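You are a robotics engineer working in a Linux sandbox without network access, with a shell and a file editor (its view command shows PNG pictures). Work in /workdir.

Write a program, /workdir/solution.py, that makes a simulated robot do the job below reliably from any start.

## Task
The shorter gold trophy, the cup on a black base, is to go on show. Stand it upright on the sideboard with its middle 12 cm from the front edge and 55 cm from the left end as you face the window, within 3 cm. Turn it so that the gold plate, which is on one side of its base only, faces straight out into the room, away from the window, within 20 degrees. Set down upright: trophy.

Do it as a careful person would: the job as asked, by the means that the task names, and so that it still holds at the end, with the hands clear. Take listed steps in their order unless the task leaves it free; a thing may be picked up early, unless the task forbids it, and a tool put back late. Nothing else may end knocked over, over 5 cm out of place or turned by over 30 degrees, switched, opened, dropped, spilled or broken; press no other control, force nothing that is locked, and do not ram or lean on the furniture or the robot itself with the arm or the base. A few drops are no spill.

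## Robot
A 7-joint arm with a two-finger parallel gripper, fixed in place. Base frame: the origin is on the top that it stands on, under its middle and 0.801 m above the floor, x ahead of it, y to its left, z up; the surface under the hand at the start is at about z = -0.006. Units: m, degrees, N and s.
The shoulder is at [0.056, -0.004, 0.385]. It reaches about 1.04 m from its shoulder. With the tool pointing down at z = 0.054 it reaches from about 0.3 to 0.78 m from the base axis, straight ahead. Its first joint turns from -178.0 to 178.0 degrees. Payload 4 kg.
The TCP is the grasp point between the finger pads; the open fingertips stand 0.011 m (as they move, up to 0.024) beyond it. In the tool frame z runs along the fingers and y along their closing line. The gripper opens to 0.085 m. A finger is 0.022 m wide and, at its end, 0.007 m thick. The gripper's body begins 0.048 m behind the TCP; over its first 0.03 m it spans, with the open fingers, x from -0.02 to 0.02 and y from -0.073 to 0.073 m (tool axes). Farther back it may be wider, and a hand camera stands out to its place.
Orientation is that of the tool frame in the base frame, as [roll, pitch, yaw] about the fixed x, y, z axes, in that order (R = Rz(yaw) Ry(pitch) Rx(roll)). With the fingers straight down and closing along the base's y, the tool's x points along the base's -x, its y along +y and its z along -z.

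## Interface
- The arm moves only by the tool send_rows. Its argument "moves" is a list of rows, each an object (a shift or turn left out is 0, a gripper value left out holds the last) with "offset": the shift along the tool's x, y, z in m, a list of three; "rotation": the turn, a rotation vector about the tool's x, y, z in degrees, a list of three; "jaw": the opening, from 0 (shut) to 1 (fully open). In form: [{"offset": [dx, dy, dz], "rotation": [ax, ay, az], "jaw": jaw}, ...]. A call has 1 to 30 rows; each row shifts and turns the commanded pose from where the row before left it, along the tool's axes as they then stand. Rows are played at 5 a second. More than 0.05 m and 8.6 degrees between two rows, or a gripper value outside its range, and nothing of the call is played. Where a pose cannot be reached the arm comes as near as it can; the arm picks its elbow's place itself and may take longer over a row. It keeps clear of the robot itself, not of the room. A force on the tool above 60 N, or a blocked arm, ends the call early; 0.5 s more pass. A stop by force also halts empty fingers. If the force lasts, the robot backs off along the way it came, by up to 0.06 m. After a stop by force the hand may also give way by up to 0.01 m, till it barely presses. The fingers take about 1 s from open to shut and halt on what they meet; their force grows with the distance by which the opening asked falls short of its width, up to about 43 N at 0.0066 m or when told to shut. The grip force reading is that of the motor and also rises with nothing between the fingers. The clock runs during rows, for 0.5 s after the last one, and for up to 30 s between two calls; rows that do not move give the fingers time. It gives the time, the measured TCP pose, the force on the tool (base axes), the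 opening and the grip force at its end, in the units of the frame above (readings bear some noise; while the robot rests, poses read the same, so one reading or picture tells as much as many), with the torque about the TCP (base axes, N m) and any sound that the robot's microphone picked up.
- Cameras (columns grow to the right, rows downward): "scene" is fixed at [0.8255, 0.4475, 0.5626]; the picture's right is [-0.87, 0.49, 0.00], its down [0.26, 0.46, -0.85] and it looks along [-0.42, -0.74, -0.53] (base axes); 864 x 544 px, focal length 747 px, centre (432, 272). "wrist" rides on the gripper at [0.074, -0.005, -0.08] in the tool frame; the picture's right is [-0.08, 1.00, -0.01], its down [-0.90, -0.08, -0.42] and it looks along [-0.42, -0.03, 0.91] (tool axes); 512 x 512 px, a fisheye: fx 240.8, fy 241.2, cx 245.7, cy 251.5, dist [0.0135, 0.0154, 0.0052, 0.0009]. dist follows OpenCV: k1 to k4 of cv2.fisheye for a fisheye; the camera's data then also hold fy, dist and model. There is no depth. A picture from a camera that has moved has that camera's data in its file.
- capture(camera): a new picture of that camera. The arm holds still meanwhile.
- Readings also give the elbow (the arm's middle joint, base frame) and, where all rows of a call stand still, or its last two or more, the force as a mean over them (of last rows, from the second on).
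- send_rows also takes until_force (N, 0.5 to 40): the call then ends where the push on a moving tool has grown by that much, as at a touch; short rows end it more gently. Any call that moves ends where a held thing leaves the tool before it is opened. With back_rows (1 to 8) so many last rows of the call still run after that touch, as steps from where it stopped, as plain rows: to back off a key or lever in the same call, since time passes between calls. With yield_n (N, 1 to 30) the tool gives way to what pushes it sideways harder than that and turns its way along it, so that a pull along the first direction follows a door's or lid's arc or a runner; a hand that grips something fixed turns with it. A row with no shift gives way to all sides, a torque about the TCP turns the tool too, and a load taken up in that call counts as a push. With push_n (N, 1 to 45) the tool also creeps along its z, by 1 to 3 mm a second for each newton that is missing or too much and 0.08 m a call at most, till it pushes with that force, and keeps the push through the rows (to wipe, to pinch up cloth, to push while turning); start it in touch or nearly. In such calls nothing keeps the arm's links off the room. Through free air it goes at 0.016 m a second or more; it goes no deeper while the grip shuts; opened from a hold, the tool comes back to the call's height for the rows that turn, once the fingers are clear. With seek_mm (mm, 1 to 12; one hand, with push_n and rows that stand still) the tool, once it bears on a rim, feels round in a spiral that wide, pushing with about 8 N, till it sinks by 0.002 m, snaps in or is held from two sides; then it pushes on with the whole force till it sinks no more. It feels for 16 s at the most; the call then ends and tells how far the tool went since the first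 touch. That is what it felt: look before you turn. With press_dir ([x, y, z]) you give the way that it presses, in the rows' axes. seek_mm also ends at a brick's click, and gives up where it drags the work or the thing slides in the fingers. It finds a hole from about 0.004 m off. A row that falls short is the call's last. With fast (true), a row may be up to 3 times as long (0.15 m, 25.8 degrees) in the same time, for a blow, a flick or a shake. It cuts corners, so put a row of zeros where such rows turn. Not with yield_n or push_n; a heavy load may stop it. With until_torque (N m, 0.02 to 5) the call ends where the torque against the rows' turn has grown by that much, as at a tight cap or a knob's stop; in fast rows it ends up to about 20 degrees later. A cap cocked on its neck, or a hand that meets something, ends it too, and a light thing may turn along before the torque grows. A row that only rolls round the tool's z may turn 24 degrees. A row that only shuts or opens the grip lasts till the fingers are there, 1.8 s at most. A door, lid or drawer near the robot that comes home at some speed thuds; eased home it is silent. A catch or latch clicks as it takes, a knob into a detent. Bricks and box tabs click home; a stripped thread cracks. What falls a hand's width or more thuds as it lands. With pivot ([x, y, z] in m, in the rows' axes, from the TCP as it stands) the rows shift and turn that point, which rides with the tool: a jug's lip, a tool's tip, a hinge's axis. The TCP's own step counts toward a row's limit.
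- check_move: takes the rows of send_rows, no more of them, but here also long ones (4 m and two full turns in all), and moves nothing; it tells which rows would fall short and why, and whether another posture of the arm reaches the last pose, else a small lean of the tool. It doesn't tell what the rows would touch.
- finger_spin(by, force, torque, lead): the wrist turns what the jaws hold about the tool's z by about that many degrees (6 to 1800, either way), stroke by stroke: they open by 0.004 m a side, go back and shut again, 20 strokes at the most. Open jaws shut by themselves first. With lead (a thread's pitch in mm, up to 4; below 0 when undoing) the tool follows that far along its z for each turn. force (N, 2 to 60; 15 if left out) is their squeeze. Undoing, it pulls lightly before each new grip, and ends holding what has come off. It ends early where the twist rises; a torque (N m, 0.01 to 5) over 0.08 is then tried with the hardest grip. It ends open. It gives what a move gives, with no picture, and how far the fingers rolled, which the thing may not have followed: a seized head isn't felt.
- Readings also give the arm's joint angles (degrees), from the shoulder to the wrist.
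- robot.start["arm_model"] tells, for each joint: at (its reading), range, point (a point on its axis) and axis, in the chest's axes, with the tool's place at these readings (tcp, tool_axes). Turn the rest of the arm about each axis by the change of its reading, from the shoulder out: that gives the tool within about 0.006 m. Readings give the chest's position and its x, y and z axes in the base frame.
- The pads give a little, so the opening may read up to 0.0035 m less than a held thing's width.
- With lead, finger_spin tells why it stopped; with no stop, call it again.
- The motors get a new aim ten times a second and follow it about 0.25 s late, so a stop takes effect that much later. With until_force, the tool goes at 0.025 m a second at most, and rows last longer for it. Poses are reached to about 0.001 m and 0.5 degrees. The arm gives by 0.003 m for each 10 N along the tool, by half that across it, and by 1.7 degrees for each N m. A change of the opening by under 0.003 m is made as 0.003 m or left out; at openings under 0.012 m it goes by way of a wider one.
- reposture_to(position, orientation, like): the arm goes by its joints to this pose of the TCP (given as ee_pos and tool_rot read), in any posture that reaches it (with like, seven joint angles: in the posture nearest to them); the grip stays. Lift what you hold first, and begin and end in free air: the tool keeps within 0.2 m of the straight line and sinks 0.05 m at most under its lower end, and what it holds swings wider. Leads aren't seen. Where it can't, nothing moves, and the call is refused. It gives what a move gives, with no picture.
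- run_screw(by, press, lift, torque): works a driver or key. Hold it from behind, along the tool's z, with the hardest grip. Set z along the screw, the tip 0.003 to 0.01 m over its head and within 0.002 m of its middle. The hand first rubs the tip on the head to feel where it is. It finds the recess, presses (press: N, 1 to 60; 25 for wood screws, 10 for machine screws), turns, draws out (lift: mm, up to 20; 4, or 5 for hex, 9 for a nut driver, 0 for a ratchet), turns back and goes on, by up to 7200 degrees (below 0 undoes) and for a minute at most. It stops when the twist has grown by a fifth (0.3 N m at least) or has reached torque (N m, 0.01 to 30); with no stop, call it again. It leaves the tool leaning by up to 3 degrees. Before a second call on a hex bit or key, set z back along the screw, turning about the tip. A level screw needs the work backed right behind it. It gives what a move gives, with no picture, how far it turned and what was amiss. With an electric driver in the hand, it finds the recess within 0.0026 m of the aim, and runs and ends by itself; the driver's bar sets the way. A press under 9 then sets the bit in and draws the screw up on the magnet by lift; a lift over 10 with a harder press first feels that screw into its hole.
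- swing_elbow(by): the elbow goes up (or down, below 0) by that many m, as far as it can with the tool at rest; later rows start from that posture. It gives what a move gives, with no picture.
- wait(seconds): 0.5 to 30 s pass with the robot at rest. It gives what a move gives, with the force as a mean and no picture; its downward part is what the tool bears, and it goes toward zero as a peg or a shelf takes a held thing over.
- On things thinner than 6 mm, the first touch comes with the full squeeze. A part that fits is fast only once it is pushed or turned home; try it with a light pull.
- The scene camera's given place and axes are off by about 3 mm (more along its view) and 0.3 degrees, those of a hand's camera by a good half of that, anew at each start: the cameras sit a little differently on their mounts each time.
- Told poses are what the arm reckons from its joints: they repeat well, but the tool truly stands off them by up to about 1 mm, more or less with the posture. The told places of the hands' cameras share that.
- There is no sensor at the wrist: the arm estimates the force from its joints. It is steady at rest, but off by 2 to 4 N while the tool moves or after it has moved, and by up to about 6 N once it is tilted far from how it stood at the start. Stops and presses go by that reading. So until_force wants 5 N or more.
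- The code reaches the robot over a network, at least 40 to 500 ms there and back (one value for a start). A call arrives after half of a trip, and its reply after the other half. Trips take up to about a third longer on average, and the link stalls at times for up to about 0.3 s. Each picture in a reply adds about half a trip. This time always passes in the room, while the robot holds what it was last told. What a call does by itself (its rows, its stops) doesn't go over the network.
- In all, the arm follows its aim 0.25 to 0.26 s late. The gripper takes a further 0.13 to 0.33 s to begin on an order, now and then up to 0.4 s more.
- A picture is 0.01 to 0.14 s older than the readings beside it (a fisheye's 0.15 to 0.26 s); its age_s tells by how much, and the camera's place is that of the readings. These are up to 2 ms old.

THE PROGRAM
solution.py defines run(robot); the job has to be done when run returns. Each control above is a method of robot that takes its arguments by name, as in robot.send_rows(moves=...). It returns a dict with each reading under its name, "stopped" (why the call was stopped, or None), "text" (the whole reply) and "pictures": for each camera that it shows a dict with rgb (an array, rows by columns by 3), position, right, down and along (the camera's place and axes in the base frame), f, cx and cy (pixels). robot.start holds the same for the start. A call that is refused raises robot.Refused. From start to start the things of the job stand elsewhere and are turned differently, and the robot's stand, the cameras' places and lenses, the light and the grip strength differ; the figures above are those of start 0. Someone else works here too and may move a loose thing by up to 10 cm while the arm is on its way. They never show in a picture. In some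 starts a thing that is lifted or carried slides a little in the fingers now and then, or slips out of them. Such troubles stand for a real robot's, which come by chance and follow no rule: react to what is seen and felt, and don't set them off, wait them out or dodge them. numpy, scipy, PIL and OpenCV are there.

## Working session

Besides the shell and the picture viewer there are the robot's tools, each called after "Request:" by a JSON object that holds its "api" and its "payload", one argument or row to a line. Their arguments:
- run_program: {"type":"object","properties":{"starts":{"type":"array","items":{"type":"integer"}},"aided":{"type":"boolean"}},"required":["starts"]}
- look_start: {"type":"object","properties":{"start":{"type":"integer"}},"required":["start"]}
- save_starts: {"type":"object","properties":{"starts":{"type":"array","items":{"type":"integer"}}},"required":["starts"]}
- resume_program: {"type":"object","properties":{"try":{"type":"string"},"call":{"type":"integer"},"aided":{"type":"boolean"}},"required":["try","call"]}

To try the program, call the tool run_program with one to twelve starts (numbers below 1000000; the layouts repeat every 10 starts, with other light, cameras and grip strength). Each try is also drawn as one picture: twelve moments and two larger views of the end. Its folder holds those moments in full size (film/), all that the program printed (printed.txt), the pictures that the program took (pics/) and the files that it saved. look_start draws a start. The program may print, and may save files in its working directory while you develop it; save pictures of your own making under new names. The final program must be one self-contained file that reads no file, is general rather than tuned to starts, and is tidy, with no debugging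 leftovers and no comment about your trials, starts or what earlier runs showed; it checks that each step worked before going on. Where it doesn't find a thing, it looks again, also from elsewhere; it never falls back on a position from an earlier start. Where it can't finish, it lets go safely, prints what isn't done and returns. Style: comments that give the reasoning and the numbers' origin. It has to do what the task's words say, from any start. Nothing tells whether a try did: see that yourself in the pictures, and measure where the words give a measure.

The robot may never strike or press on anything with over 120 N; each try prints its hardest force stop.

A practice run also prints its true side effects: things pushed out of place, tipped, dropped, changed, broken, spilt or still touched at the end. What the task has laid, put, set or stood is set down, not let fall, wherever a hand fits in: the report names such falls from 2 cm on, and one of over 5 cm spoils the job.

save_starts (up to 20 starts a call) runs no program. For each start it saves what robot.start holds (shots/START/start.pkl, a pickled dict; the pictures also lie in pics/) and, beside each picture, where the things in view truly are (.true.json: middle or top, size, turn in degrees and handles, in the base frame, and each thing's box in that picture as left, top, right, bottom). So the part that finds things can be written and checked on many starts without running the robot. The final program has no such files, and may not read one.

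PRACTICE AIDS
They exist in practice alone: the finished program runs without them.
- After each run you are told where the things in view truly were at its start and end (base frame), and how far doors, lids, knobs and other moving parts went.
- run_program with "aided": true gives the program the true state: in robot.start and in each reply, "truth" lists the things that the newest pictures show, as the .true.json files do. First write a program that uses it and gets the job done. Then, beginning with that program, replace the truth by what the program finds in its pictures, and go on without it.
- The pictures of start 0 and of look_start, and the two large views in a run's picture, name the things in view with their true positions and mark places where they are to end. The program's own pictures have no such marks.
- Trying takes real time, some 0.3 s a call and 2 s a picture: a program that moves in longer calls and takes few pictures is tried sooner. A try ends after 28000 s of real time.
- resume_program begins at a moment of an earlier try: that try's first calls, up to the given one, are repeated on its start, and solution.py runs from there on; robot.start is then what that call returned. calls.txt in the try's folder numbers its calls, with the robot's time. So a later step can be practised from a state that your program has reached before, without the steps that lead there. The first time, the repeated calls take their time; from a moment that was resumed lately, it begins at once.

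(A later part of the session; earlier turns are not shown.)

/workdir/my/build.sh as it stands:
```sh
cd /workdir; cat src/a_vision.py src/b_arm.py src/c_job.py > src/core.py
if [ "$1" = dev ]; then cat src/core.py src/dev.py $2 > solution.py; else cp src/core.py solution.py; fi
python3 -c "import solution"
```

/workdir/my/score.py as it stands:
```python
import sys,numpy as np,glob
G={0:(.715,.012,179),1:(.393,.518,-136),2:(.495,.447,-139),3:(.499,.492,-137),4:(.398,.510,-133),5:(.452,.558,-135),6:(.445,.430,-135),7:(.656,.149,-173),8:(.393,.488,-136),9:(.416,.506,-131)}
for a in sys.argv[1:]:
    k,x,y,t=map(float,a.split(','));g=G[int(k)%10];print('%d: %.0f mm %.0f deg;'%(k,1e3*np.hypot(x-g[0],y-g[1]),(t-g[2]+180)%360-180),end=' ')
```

Request:
{"api": "run_program", "payload": {
  "starts": [10,13,16],
  "aided": true
}}

```text
start 10: the program ran to its end; ended at 309 s after 137 calls; force stops 0; side effects: none; picture: runs/022_start10/film.png
truly, at the start (base frame, m): trophy middle [0.531, -0.16, 0.085], turned 109.0 degrees; sideboard top top [0.114, -0.081, -0.006], turned 179.0 degrees; trophy middle [0.796, -0.277, 0.147], turned 179.0 degrees
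truly, at the end (base frame, m): trophy middle [0.71, 0.013, 0.085], turned 179.0 degrees; sideboard top top [0.114, -0.081, -0.006], turned 179.0 degrees
truly, parts that move: louvred window shutter slides from 0 (shut) to 560 (open) mm: 0 at the start, 0 to 0 on the way, 0 at the end; disc player power button slides from 0 (shut) to 3 (open) mm: -0 at the start, -0 to -0 on the way, -0 at the end; disc player play button slides from 0 (shut) to 3 (open) mm: -0 at the start, -0 to -0 on the way, -0 at the end; disc player eject button slides from 0 (shut) to 3 (open) mm: -0 at the start, -0 to -0 on the way, -0 at the end; disc tray slides from 0 (shut) to 148 (open) mm: 0 at the start, 0 to 0 on the way, 0 at the end

start 13: the program ran to its end; ended at 355 s after 161 calls; force stops 0; side effects: none; picture: runs/022_start13/film.png
truly, at the start (base frame, m): trophy middle [0.592, 0.537, 0.096], turned -102.0 degrees; sideboard top top [0.128, 0.011, -0.001], turned -137.0 degrees
truly, at the end (base frame, m): trophy middle [0.501, 0.493, 0.096], turned -137.0 degrees; sideboard top top [0.128, 0.011, -0.001], turned -137.0 degrees
truly, parts that move: disc player power button slides from 0 (shut) to 3 (open) mm: -0 at the start, -0 to -0 on the way, -0 at the end; disc player play button slides from 0 (shut) to 3 (open) mm: -0 at the start, -0 to -0 on the way, -0 at the end; disc player eject button slides from 0 (shut) to 3 (open) mm: -0 at the start, -0 to -0 on the way, -0 at the end; louvred window shutter slides from 0 (shut) to 560 (open) mm: 0 at the start, 0 to 0 on the way, 0 at the end; disc tray slides from 0 (shut) to 148 (open) mm: 0 at the start, 0 to 0 on the way, 0 at the end; sideboard first sliding door slides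 from 0 (shut) to 550 (open) mm: 0 at the start, 0 to 0 on the way, 0 at the end

start 16: the program ran to its end; ended at 335 s after 137 calls; force stops 0; side effects: none; picture: runs/022_start16/film.png
truly, at the start (base frame, m): trophy middle [0.542, 0.342, 0.083], turned -94.0 degrees; sideboard top top [0.09, -0.064, -0.01], turned -135.0 degrees
truly, at the end (base frame, m): trophy middle [0.439, 0.428, 0.083], turned -135.0 degrees; sideboard top top [0.09, -0.064, -0.01], turned -135.0 degrees
truly, parts that move: louvred window shutter slides from 0 (shut) to 560 (open) mm: 0 at the start, 0 to 0 on the way, 0 at the end; disc player power button slides from 0 (shut) to 3 (open) mm: -0 at the start, -0 to -0 on the way, -0 at the end; disc player play button slides from 0 (shut) to 3 (open) mm: -0 at the start, -0 to -0 on the way, -0 at the end; disc player eject button slides from 0 (shut) to 3 (open) mm: -0 at the start, -0 to -0 on the way, -0 at the end; disc tray slides from 0 (shut) to 148 (open) mm: 0 at the start, 0 to 0 on the way, 0 at the end
```

```bash
cd /workdir && for d in runs/022_*; do echo $d; grep -E "EPISODE|stand_up|Traceback|slid|slipped" $d/printed.txt | tr '\n' '|'; echo; done; sh my/build.sh; cmp solution.py src/core.py && cmp solution.py runs/020_start4000/solution.py && echo "clean build, same as run 020"; grep -nE "truth|open\(|pickle|imwrite|\.save" solution.py; python3 -m pyflakes solution.py 2>&1 | head
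```

```text
runs/022_start10
EPISODE 0|   > stand_up True|EPISODE ok|EPISODE 1|   > stand_up True|EPISODE ok|
runs/022_start13
The cup has slid in the fingers, so it is set down.|EPISODE 0|   > stand_up True|The cup has slipped out of the fingers.|EPISODE ok|EPISODE 1|   > stand_up True|   > stand_up True|The cup has slid in the fingers, so it is set down.|The cup has slid in the fingers, so it is set down.|EPISODE ok|
runs/022_start16
EPISODE 0|   > stand_up True|The cup has slid in the fingers, so it is set down.|EPISODE ok|The cup has slid in the fingers, so it is set down.|EPISODE 1|   > stand_up True|EPISODE ok|
clean build, same as run 020
python3.13: No module named pyflakes
```

Request:
{"api": "run_program", "payload": {
  "starts": [61230,72341,83452,94563,105674,216785,327896,438907,549018,650129,761234,872345]
}}

```text
start 61230: the program ran to its end; ended at 70 s after 33 calls; force stops 0; side effects: none; picture: runs/023_start61230/film.png
truly, at the start (base frame, m): trophy middle [0.531, -0.16, 0.085], turned 109.0 degrees; sideboard top top [0.114, -0.081, -0.006], turned 179.0 degrees; trophy middle [0.796, -0.277, 0.147], turned 179.0 degrees
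truly, at the end (base frame, m): trophy middle [0.712, 0.014, 0.085], turned 180.0 degrees; sideboard top top [0.114, -0.081, -0.006], turned 179.0 degrees
truly, parts that move: disc player power button slides from 0 (shut) to 3 (open) mm: -0 at the start, -0 to -0 on the way, -0 at the end; disc player play button slides from 0 (shut) to 3 (open) mm: -0 at the start, -0 to -0 on the way, -0 at the end; disc player eject button slides from 0 (shut) to 3 (open) mm: -0 at the start, -0 to -0 on the way, -0 at the end
Done: the trophy stands 12.2 cm from the front edge and 55.0 cm from the left end, its plate 0.1 degrees from straight out.

start 72341: the program ran to its end; ended at 98 s after 46 calls; force stops 0; side effects: none; picture: runs/023_start72341/film.png
truly, at the start (base frame, m): trophy middle [0.528, 0.463, 0.096], turned 146.0 degrees; trophy middle [0.654, 0.37, 0.162], turned -136.0 degrees; disc player power button middle [0.53, 0.633, 0.028], slid to -0.0 (shut 0.0, open 0.003); disc player play button middle [0.555, 0.657, 0.028], slid to -0.0 (shut 0.0, open 0.003); disc player cord middle [0.749, 0.482, 0.007]; disc player plug middle [0.811, 0.474, 0.064], turned -136.0 degrees; disc player middle [0.715, 0.656, 0.026], turned -136.0 degrees; disc player eject button middle [0.617, 0.717, 0.028], slid to -0.0 (shut 0.0, open 0.003)
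truly, at the end (base frame, m): trophy middle [0.388, 0.517, 0.096], turned -135.0 degrees
truly, parts that move: disc player power button slides from 0 (shut) to 3 (open) mm: -0 at the start, -0 to -0 on the way, -0 at the end; disc player play button slides from 0 (shut) to 3 (open) mm: -0 at the start, -0 to -0 on the way, -0 at the end; disc player eject button slides from 0 (shut) to 3 (open) mm: -0 at the start, -0 to -0 on the way, -0 at the end; louvred window shutter slides from 0 (shut) to 560 (open) mm: 0 at the start, 0 to 0 on the way, 0 at the end; disc tray slides from 0 (shut) to 148 (open) mm: 0 at the start, 0 to 0 on the way, 0 at the end
The cup has slid in the fingers, so it is set down.
Done: the trophy stands 12.2 cm from the front edge and 55.4 cm from the left end, its plate 0.3 degrees from straight out.

start 83452: the program ran to its end; ended at 85 s after 33 calls; force stops 0; side effects: none; picture: runs/023_start83452/film.png
truly, at the start (base frame, m): trophy middle [0.521, 0.234, 0.091], turned -53.0 degrees; sideboard top top [0.104, -0.02, -0.007], turned -139.0 degrees
truly, at the end (base frame, m): trophy middle [0.492, 0.445, 0.091], turned -139.0 degrees; sideboard top top [0.104, -0.02, -0.007], turned -139.0 degrees
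truly, parts that move: louvred window shutter slides from 0 (shut) to 560 (open) mm: 0 at the start, 0 to 0 on the way, 0 at the end; disc player power button slides from 0 (shut) to 3 (open) mm: -0 at the start, -0 to -0 on the way, -0 at the end; disc player play button slides from 0 (shut) to 3 (open) mm: -0 at the start, -0 to -0 on the way, -0 at the end
Done: the trophy stands 12.3 cm from the front edge and 54.7 cm from the left end, its plate 0.4 degrees from straight out.

start 94563: the program ran to its end; ended at 88 s after 43 calls; force stops 0; side effects: none; picture: runs/023_start94563/film.png
truly, at the start (base frame, m): trophy middle [0.592, 0.538, 0.096], turned -102.0 degrees; sideboard top top [0.128, 0.011, -0.001], turned -137.0 degrees; trophy middle [0.757, 0.339, 0.161], turned -137.0 degrees
truly, at the end (base frame, m): trophy middle [0.497, 0.493, 0.096], turned -136.0 degrees; sideboard top top [0.128, 0.011, -0.001], turned -137.0 degrees
truly, parts that move: disc player power button slides from 0 (shut) to 3 (open) mm: -0 at the start, -0 to -0 on the way, -0 at the end; disc player play button slides from 0 (shut) to 3 (open) mm: -0 at the start, -0 to -0 on the way, -0 at the end; disc player eject button slides from 0 (shut) to 3 (open) mm: -0 at the start, -0 to -0 on the way, -0 at the end; louvred window shutter slides from 0 (shut) to 560 (open) mm: 0 at the start, 0 to 0 on the way, 0 at the end; disc tray slides from 0 (shut) to 148 (open) mm: 0 at the start, 0 to 0 on the way, 0 at the end
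The cup has slid in the fingers, so it is set down.
Done: the trophy stands 12.0 cm from the front edge and 54.5 cm from the left end, its plate 1.8 degrees from straight out.

start 105674: the program ran to its end; ended at 100 s after 48 calls; force stops 0; side effects: none; picture: runs/023_start105674/film.png
truly, at the start (base frame, m): trophy middle [0.444, 0.641, 0.101], turned 159.0 degrees; trophy middle [0.667, 0.378, 0.171], turned -133.0 degrees; disc player power button middle [0.528, 0.632, 0.027], slid to -0.0 (shut 0.0, open 0.003)
truly, at the end (base frame, m): trophy middle [0.398, 0.512, 0.101], turned -132.0 degrees
truly, parts that move: disc player power button slides from 0 (shut) to 3 (open) mm: -0 at the start, -0 to -0 on the way, -0 at the end; disc player eject button slides from 0 (shut) to 3 (open) mm: -0 at the start, -0 to -0 on the way, -0 at the end; louvred window shutter slides from 0 (shut) to 560 (open) mm: 0 at the start, 0 to 0 on the way, 0 at the end; disc tray slides from 0 (shut) to 148 (open) mm: 0 at the start, 0 to 0 on the way, 0 at the end; disc player play button slides from 0 (shut) to 3 (open) mm: -0 at the start, -0 to -0 on the way, -0 at the end
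The cup has slid in the fingers, so it is set down.
Done: the trophy stands 12.4 cm from the front edge and 54.6 cm from the left end, its plate 0.2 degrees from straight out.

start 216785: the program ran to its end; ended at 77 s after 31 calls; force stops 0; side effects: none; picture: runs/023_start216785/film.png
truly, at the start (base frame, m): trophy middle [0.462, 0.648, 0.1], turned -43.0 degrees; sideboard top top [0.102, 0.061, -0.003], turned -135.0 degrees
truly, at the end (base frame, m): trophy middle [0.451, 0.557, 0.1], turned -135.0 degrees; sideboard top top [0.102, 0.061, -0.003], turned -135.0 degrees
truly, parts that move: disc player eject button slides from 0 (shut) to 3 (open) mm: -0 at the start, -0 to -0 on the way, -0 at the end; disc tray slides from 0 (shut) to 148 (open) mm: 0 at the start, 0 to 0 on the way, 0 at the end; disc player power button slides from 0 (shut) to 3 (open) mm: -0 at the start, -0 to -0 on the way, -0 at the end; disc player play button slides from 0 (shut) to 3 (open) mm: -0 at the start, -0 to -0 on the way, -0 at the end
Done: the trophy stands 12.2 cm from the front edge and 54.6 cm from the left end, its plate 0.4 degrees from straight out.

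start 327896: the program ran to its end; ended at 79 s after 34 calls; force stops 0; side effects: none; picture: runs/023_start327896/film.png
truly, at the start (base frame, m): trophy middle [0.542, 0.342, 0.083], turned -94.0 degrees
truly, at the end (base frame, m): trophy middle [0.445, 0.431, 0.083], turned -135.0 degrees
truly, parts that move: disc player power button slides from 0 (shut) to 3 (open) mm: -0 at the start, -0 to -0 on the way, -0 at the end; disc player play button slides from 0 (shut) to 3 (open) mm: -0 at the start, -0 to -0 on the way, -0 at the end; disc player eject button slides from 0 (shut) to 3 (open) mm: -0 at the start, -0 to -0 on the way, -0 at the end; louvred window shutter slides from 0 (shut) to 560 (open) mm: 0 at the start, 0 to 0 on the way, 0 at the end; disc tray slides from 0 (shut) to 148 (open) mm: 0 at the start, 0 to 0 on the way, 0 at the end
Done: the trophy stands 12.4 cm from the front edge and 55.0 cm from the left end, its plate 0.7 degrees from straight out.

start 438907: the program ran to its end; ended at 78 s after 34 calls; force stops 0; side effects: none; picture: runs/023_start438907/film.png
truly, at the start (base frame, m): trophy middle [0.528, 0.187, 0.086], turned -46.0 degrees; sideboard top top [0.071, -0.019, -0.009], turned -173.0 degrees
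truly, at the end (base frame, m): trophy middle [0.654, 0.145, 0.086], turned -173.0 degrees; sideboard top top [0.071, -0.019, -0.009], turned -173.0 degrees
truly, parts that move: louvred window shutter slides from 0 (shut) to 560 (open) mm: 0 at the start, 0 to 0 on the way, 0 at the end; disc player power button slides from 0 (shut) to 3 (open) mm: -0 at the start, -0 to -0 on the way, -0 at the end; disc player play button slides from 0 (shut) to 3 (open) mm: -0 at the start, -0 to -0 on the way, -0 at the end; disc player eject button slides from 0 (shut) to 3 (open) mm: -0 at the start, -0 to -0 on the way, -0 at the end
Done: the trophy stands 13.0 cm from the front edge and 55.4 cm from the left end, its plate 0.9 degrees from straight out.

start 549018: the program ran to its end; ended at 80 s after 34 calls; force stops 0; side effects: none; picture: runs/023_start549018/film.png
truly, at the start (base frame, m): trophy middle [0.513, 0.215, 0.096], turned -165.0 degrees; disc player power button middle [0.53, 0.602, 0.027], slid to -0.0 (shut 0.0, open 0.003); disc player play button middle [0.555, 0.627, 0.027], slid to -0.0 (shut 0.0, open 0.003); trophy middle [0.655, 0.34, 0.161], turned -136.0 degrees
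truly, at the end (base frame, m): trophy middle [0.389, 0.49, 0.096], turned -136.0 degrees
truly, parts that move: disc player power button slides from 0 (shut) to 3 (open) mm: -0 at the start, -0 to -0 on the way, -0 at the end; disc player play button slides from 0 (shut) to 3 (open) mm: -0 at the start, -0 to -0 on the way, -0 at the end; louvred window shutter slides from 0 (shut) to 560 (open) mm: 0 at the start, 0 to 0 on the way, 0 at the end; disc player eject button slides from 0 (shut) to 3 (open) mm: -0 at the start, -0 to -0 on the way, -0 at the end; disc tray slides from 0 (shut) to 148 (open) mm: 0 at the start, 0 to 0 on the way, 0 at the end
Done: the trophy stands 12.0 cm from the front edge and 55.1 cm from the left end, its plate 0.3 degrees from straight out.

start 650129: the program ran to its end; ended at 87 s after 32 calls; force stops 0; side effects: none; picture: runs/023_start650129/film.png
truly, at the start (base frame, m): trophy middle [0.522, 0.331, 0.087], turned -168.0 degrees; sideboard top top [0.092, -0.011, -0.007], turned -131.0 degrees; trophy middle [0.687, 0.378, 0.15], turned -131.0 degrees
truly, at the end (base frame, m): trophy middle [0.412, 0.504, 0.087], turned -132.0 degrees; sideboard top top [0.092, -0.011, -0.007], turned -131.0 degrees
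truly, parts that move: disc player power button slides from 0 (shut) to 3 (open) mm: -0 at the start, -0 to -0 on the way, -0 at the end; disc player play button slides from 0 (shut) to 3 (open) mm: -0 at the start, -0 to -0 on the way, -0 at the end; disc player eject button slides from 0 (shut) to 3 (open) mm: -0 at the start, -0 to -0 on the way, -0 at the end; louvred window shutter slides from 0 (shut) to 560 (open) mm: 0 at the start, 0 to 0 on the way, 0 at the end
Done: the trophy stands 12.4 cm from the front edge and 54.9 cm from the left end, its plate 1.3 degrees from straight out.

start 761234: the program ran to its end; ended at 144 s after 76 calls; force stops 0; side effects: none; picture: runs/023_start761234/film.png
truly, at the start (base frame, m): trophy middle [0.444, 0.641, 0.101], turned 159.0 degrees; trophy middle [0.667, 0.378, 0.171], turned -133.0 degrees
truly, at the end (base frame, m): trophy middle [0.392, 0.504, 0.101], turned -132.0 degrees
truly, parts that move: disc player power button slides from 0 (shut) to 3 (open) mm: -0 at the start, -0 to -0 on the way, -0 at the end; disc player eject button slides from 0 (shut) to 3 (open) mm: -0 at the start, -0 to -0 on the way, -0 at the end; louvred window shutter slides from 0 (shut) to 560 (open) mm: 0 at the start, 0 to 0 on the way, 0 at the end; disc tray slides from 0 (shut) to 148 (open) mm: 0 at the start, 0 to 0 on the way, 0 at the end; disc player play button slides from 0 (shut) to 3 (open) mm: -0 at the start, -0 to -0 on the way, -0 at the end
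The cup has slid in the fingers, so it is set down.
The cup has slid in the fingers, so it is set down.
The cup has slid in the fingers, so it is set down.
Done: the trophy stands 12.5 cm from the front edge and 54.8 cm from the left end, its plate 0.4 degrees from straight out.

start 872345: the program ran to its end; ended at 78 s after 30 calls; force stops 0; side effects: none; picture: runs/023_start872345/film.png
truly, at the start (base frame, m): trophy middle [0.462, 0.648, 0.1], turned -43.0 degrees; sideboard top top [0.102, 0.061, -0.003], turned -135.0 degrees; trophy middle [0.717, 0.417, 0.17], turned -135.0 degrees
truly, at the end (base frame, m): trophy middle [0.451, 0.556, 0.1], turned -134.0 degrees; sideboard top top [0.102, 0.061, -0.003], turned -135.0 degrees
truly, parts that move: disc player power button slides from 0 (shut) to 3 (open) mm: -0 at the start, -0 to -0 on the way, -0 at the end; disc player play button slides from 0 (shut) to 3 (open) mm: -0 at the start, -0 to -0 on the way, -0 at the end; disc player eject button slides from 0 (shut) to 3 (open) mm: -0 at the start, -0 to -0 on the way, -0 at the end; disc tray slides from 0 (shut) to 148 (open) mm: 0 at the start, 0 to 0 on the way, 0 at the end
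Done: the trophy stands 12.8 cm from the front edge and 55.1 cm from the left end, its plate 1.2 degrees from straight out.
```

```bash
cd /workdir && python3 my/score.py 4000,.718,.011,179 4101,.392,.517,-141 4202,.5,.444,-139 4303,.496,.492,-137 4404,.394,.511,-133 4505,.452,.555,-136 4606,.449,.428,-135 4707,.652,.151,-174 4808,.391,.49,-136 4909,.412,.507,-132 5010,.71,.014,179 5117,.65,.148,-173; echo; python3 my/score.py 61230,.712,.014,180 72341,.388,.517,-135 83452,.492,.445,-139 94563,.497,.493,-136 105674,.398,.512,-132 216785,.451,.557,-135 327896,.445,.431,-135 438907,.654,.145,-173 549018,.389,.49,-136 650129,.412,.504,-132 761234,.392,.504,-132 872345,.451,.556,-134; echo
echo slid: $(grep -l "has slid" runs/02[03]_*/printed.txt | wc -l) slipped: $(grep -l "slipped out" runs/02[03]_*/printed.txt | wc -l) done: $(grep -l "^Done" runs/02[03]_*/printed.txt | wc -l); cmp solution.py runs/023_start61230/solution.py && echo same
```

```text
4000: 3 mm 0 deg; 4101: 1 mm -5 deg; 4202: 6 mm 0 deg; 4303: 3 mm 0 deg; 4404: 4 mm 0 deg; 4505: 3 mm -1 deg; 4606: 4 mm 0 deg; 4707: 4 mm -1 deg; 4808: 3 mm 0 deg; 4909: 4 mm -1 deg; 5010: 5 mm 0 deg; 5117: 6 mm 0 deg; 
61230: 4 mm 1 deg; 72341: 5 mm 1 deg; 83452: 4 mm 0 deg; 94563: 2 mm 1 deg; 105674: 2 mm 1 deg; 216785: 1 mm 0 deg; 327896: 1 mm 0 deg; 438907: 4 mm 0 deg; 549018: 4 mm 0 deg; 650129: 4 mm -1 deg; 761234: 8 mm 1 deg; 872345: 2 mm 1 deg; 
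slid: 10 slipped: 1 done: 24
same
```

View /workdir/runs/023_start61230/film.png

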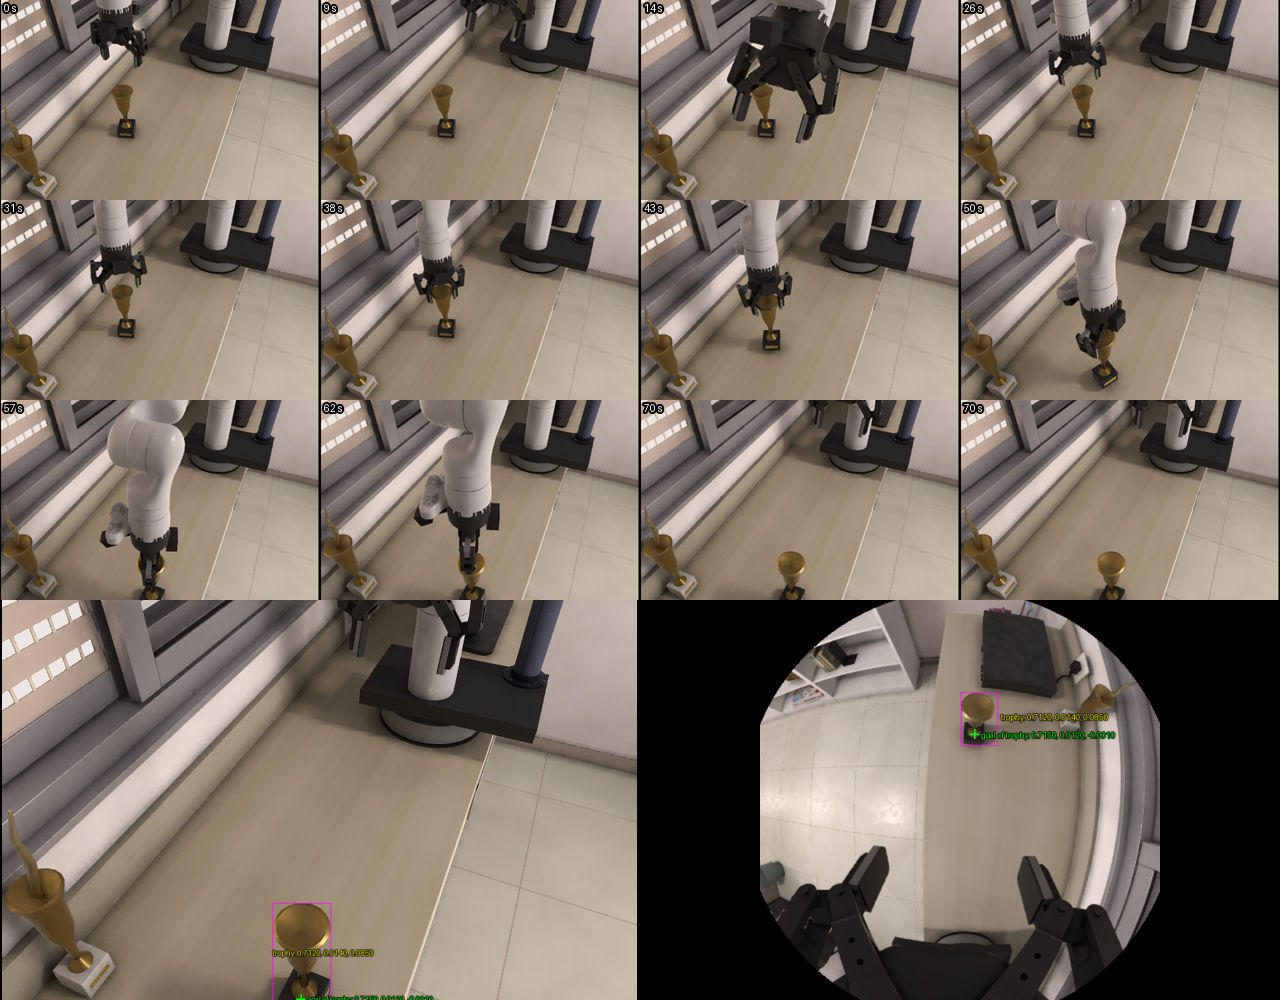

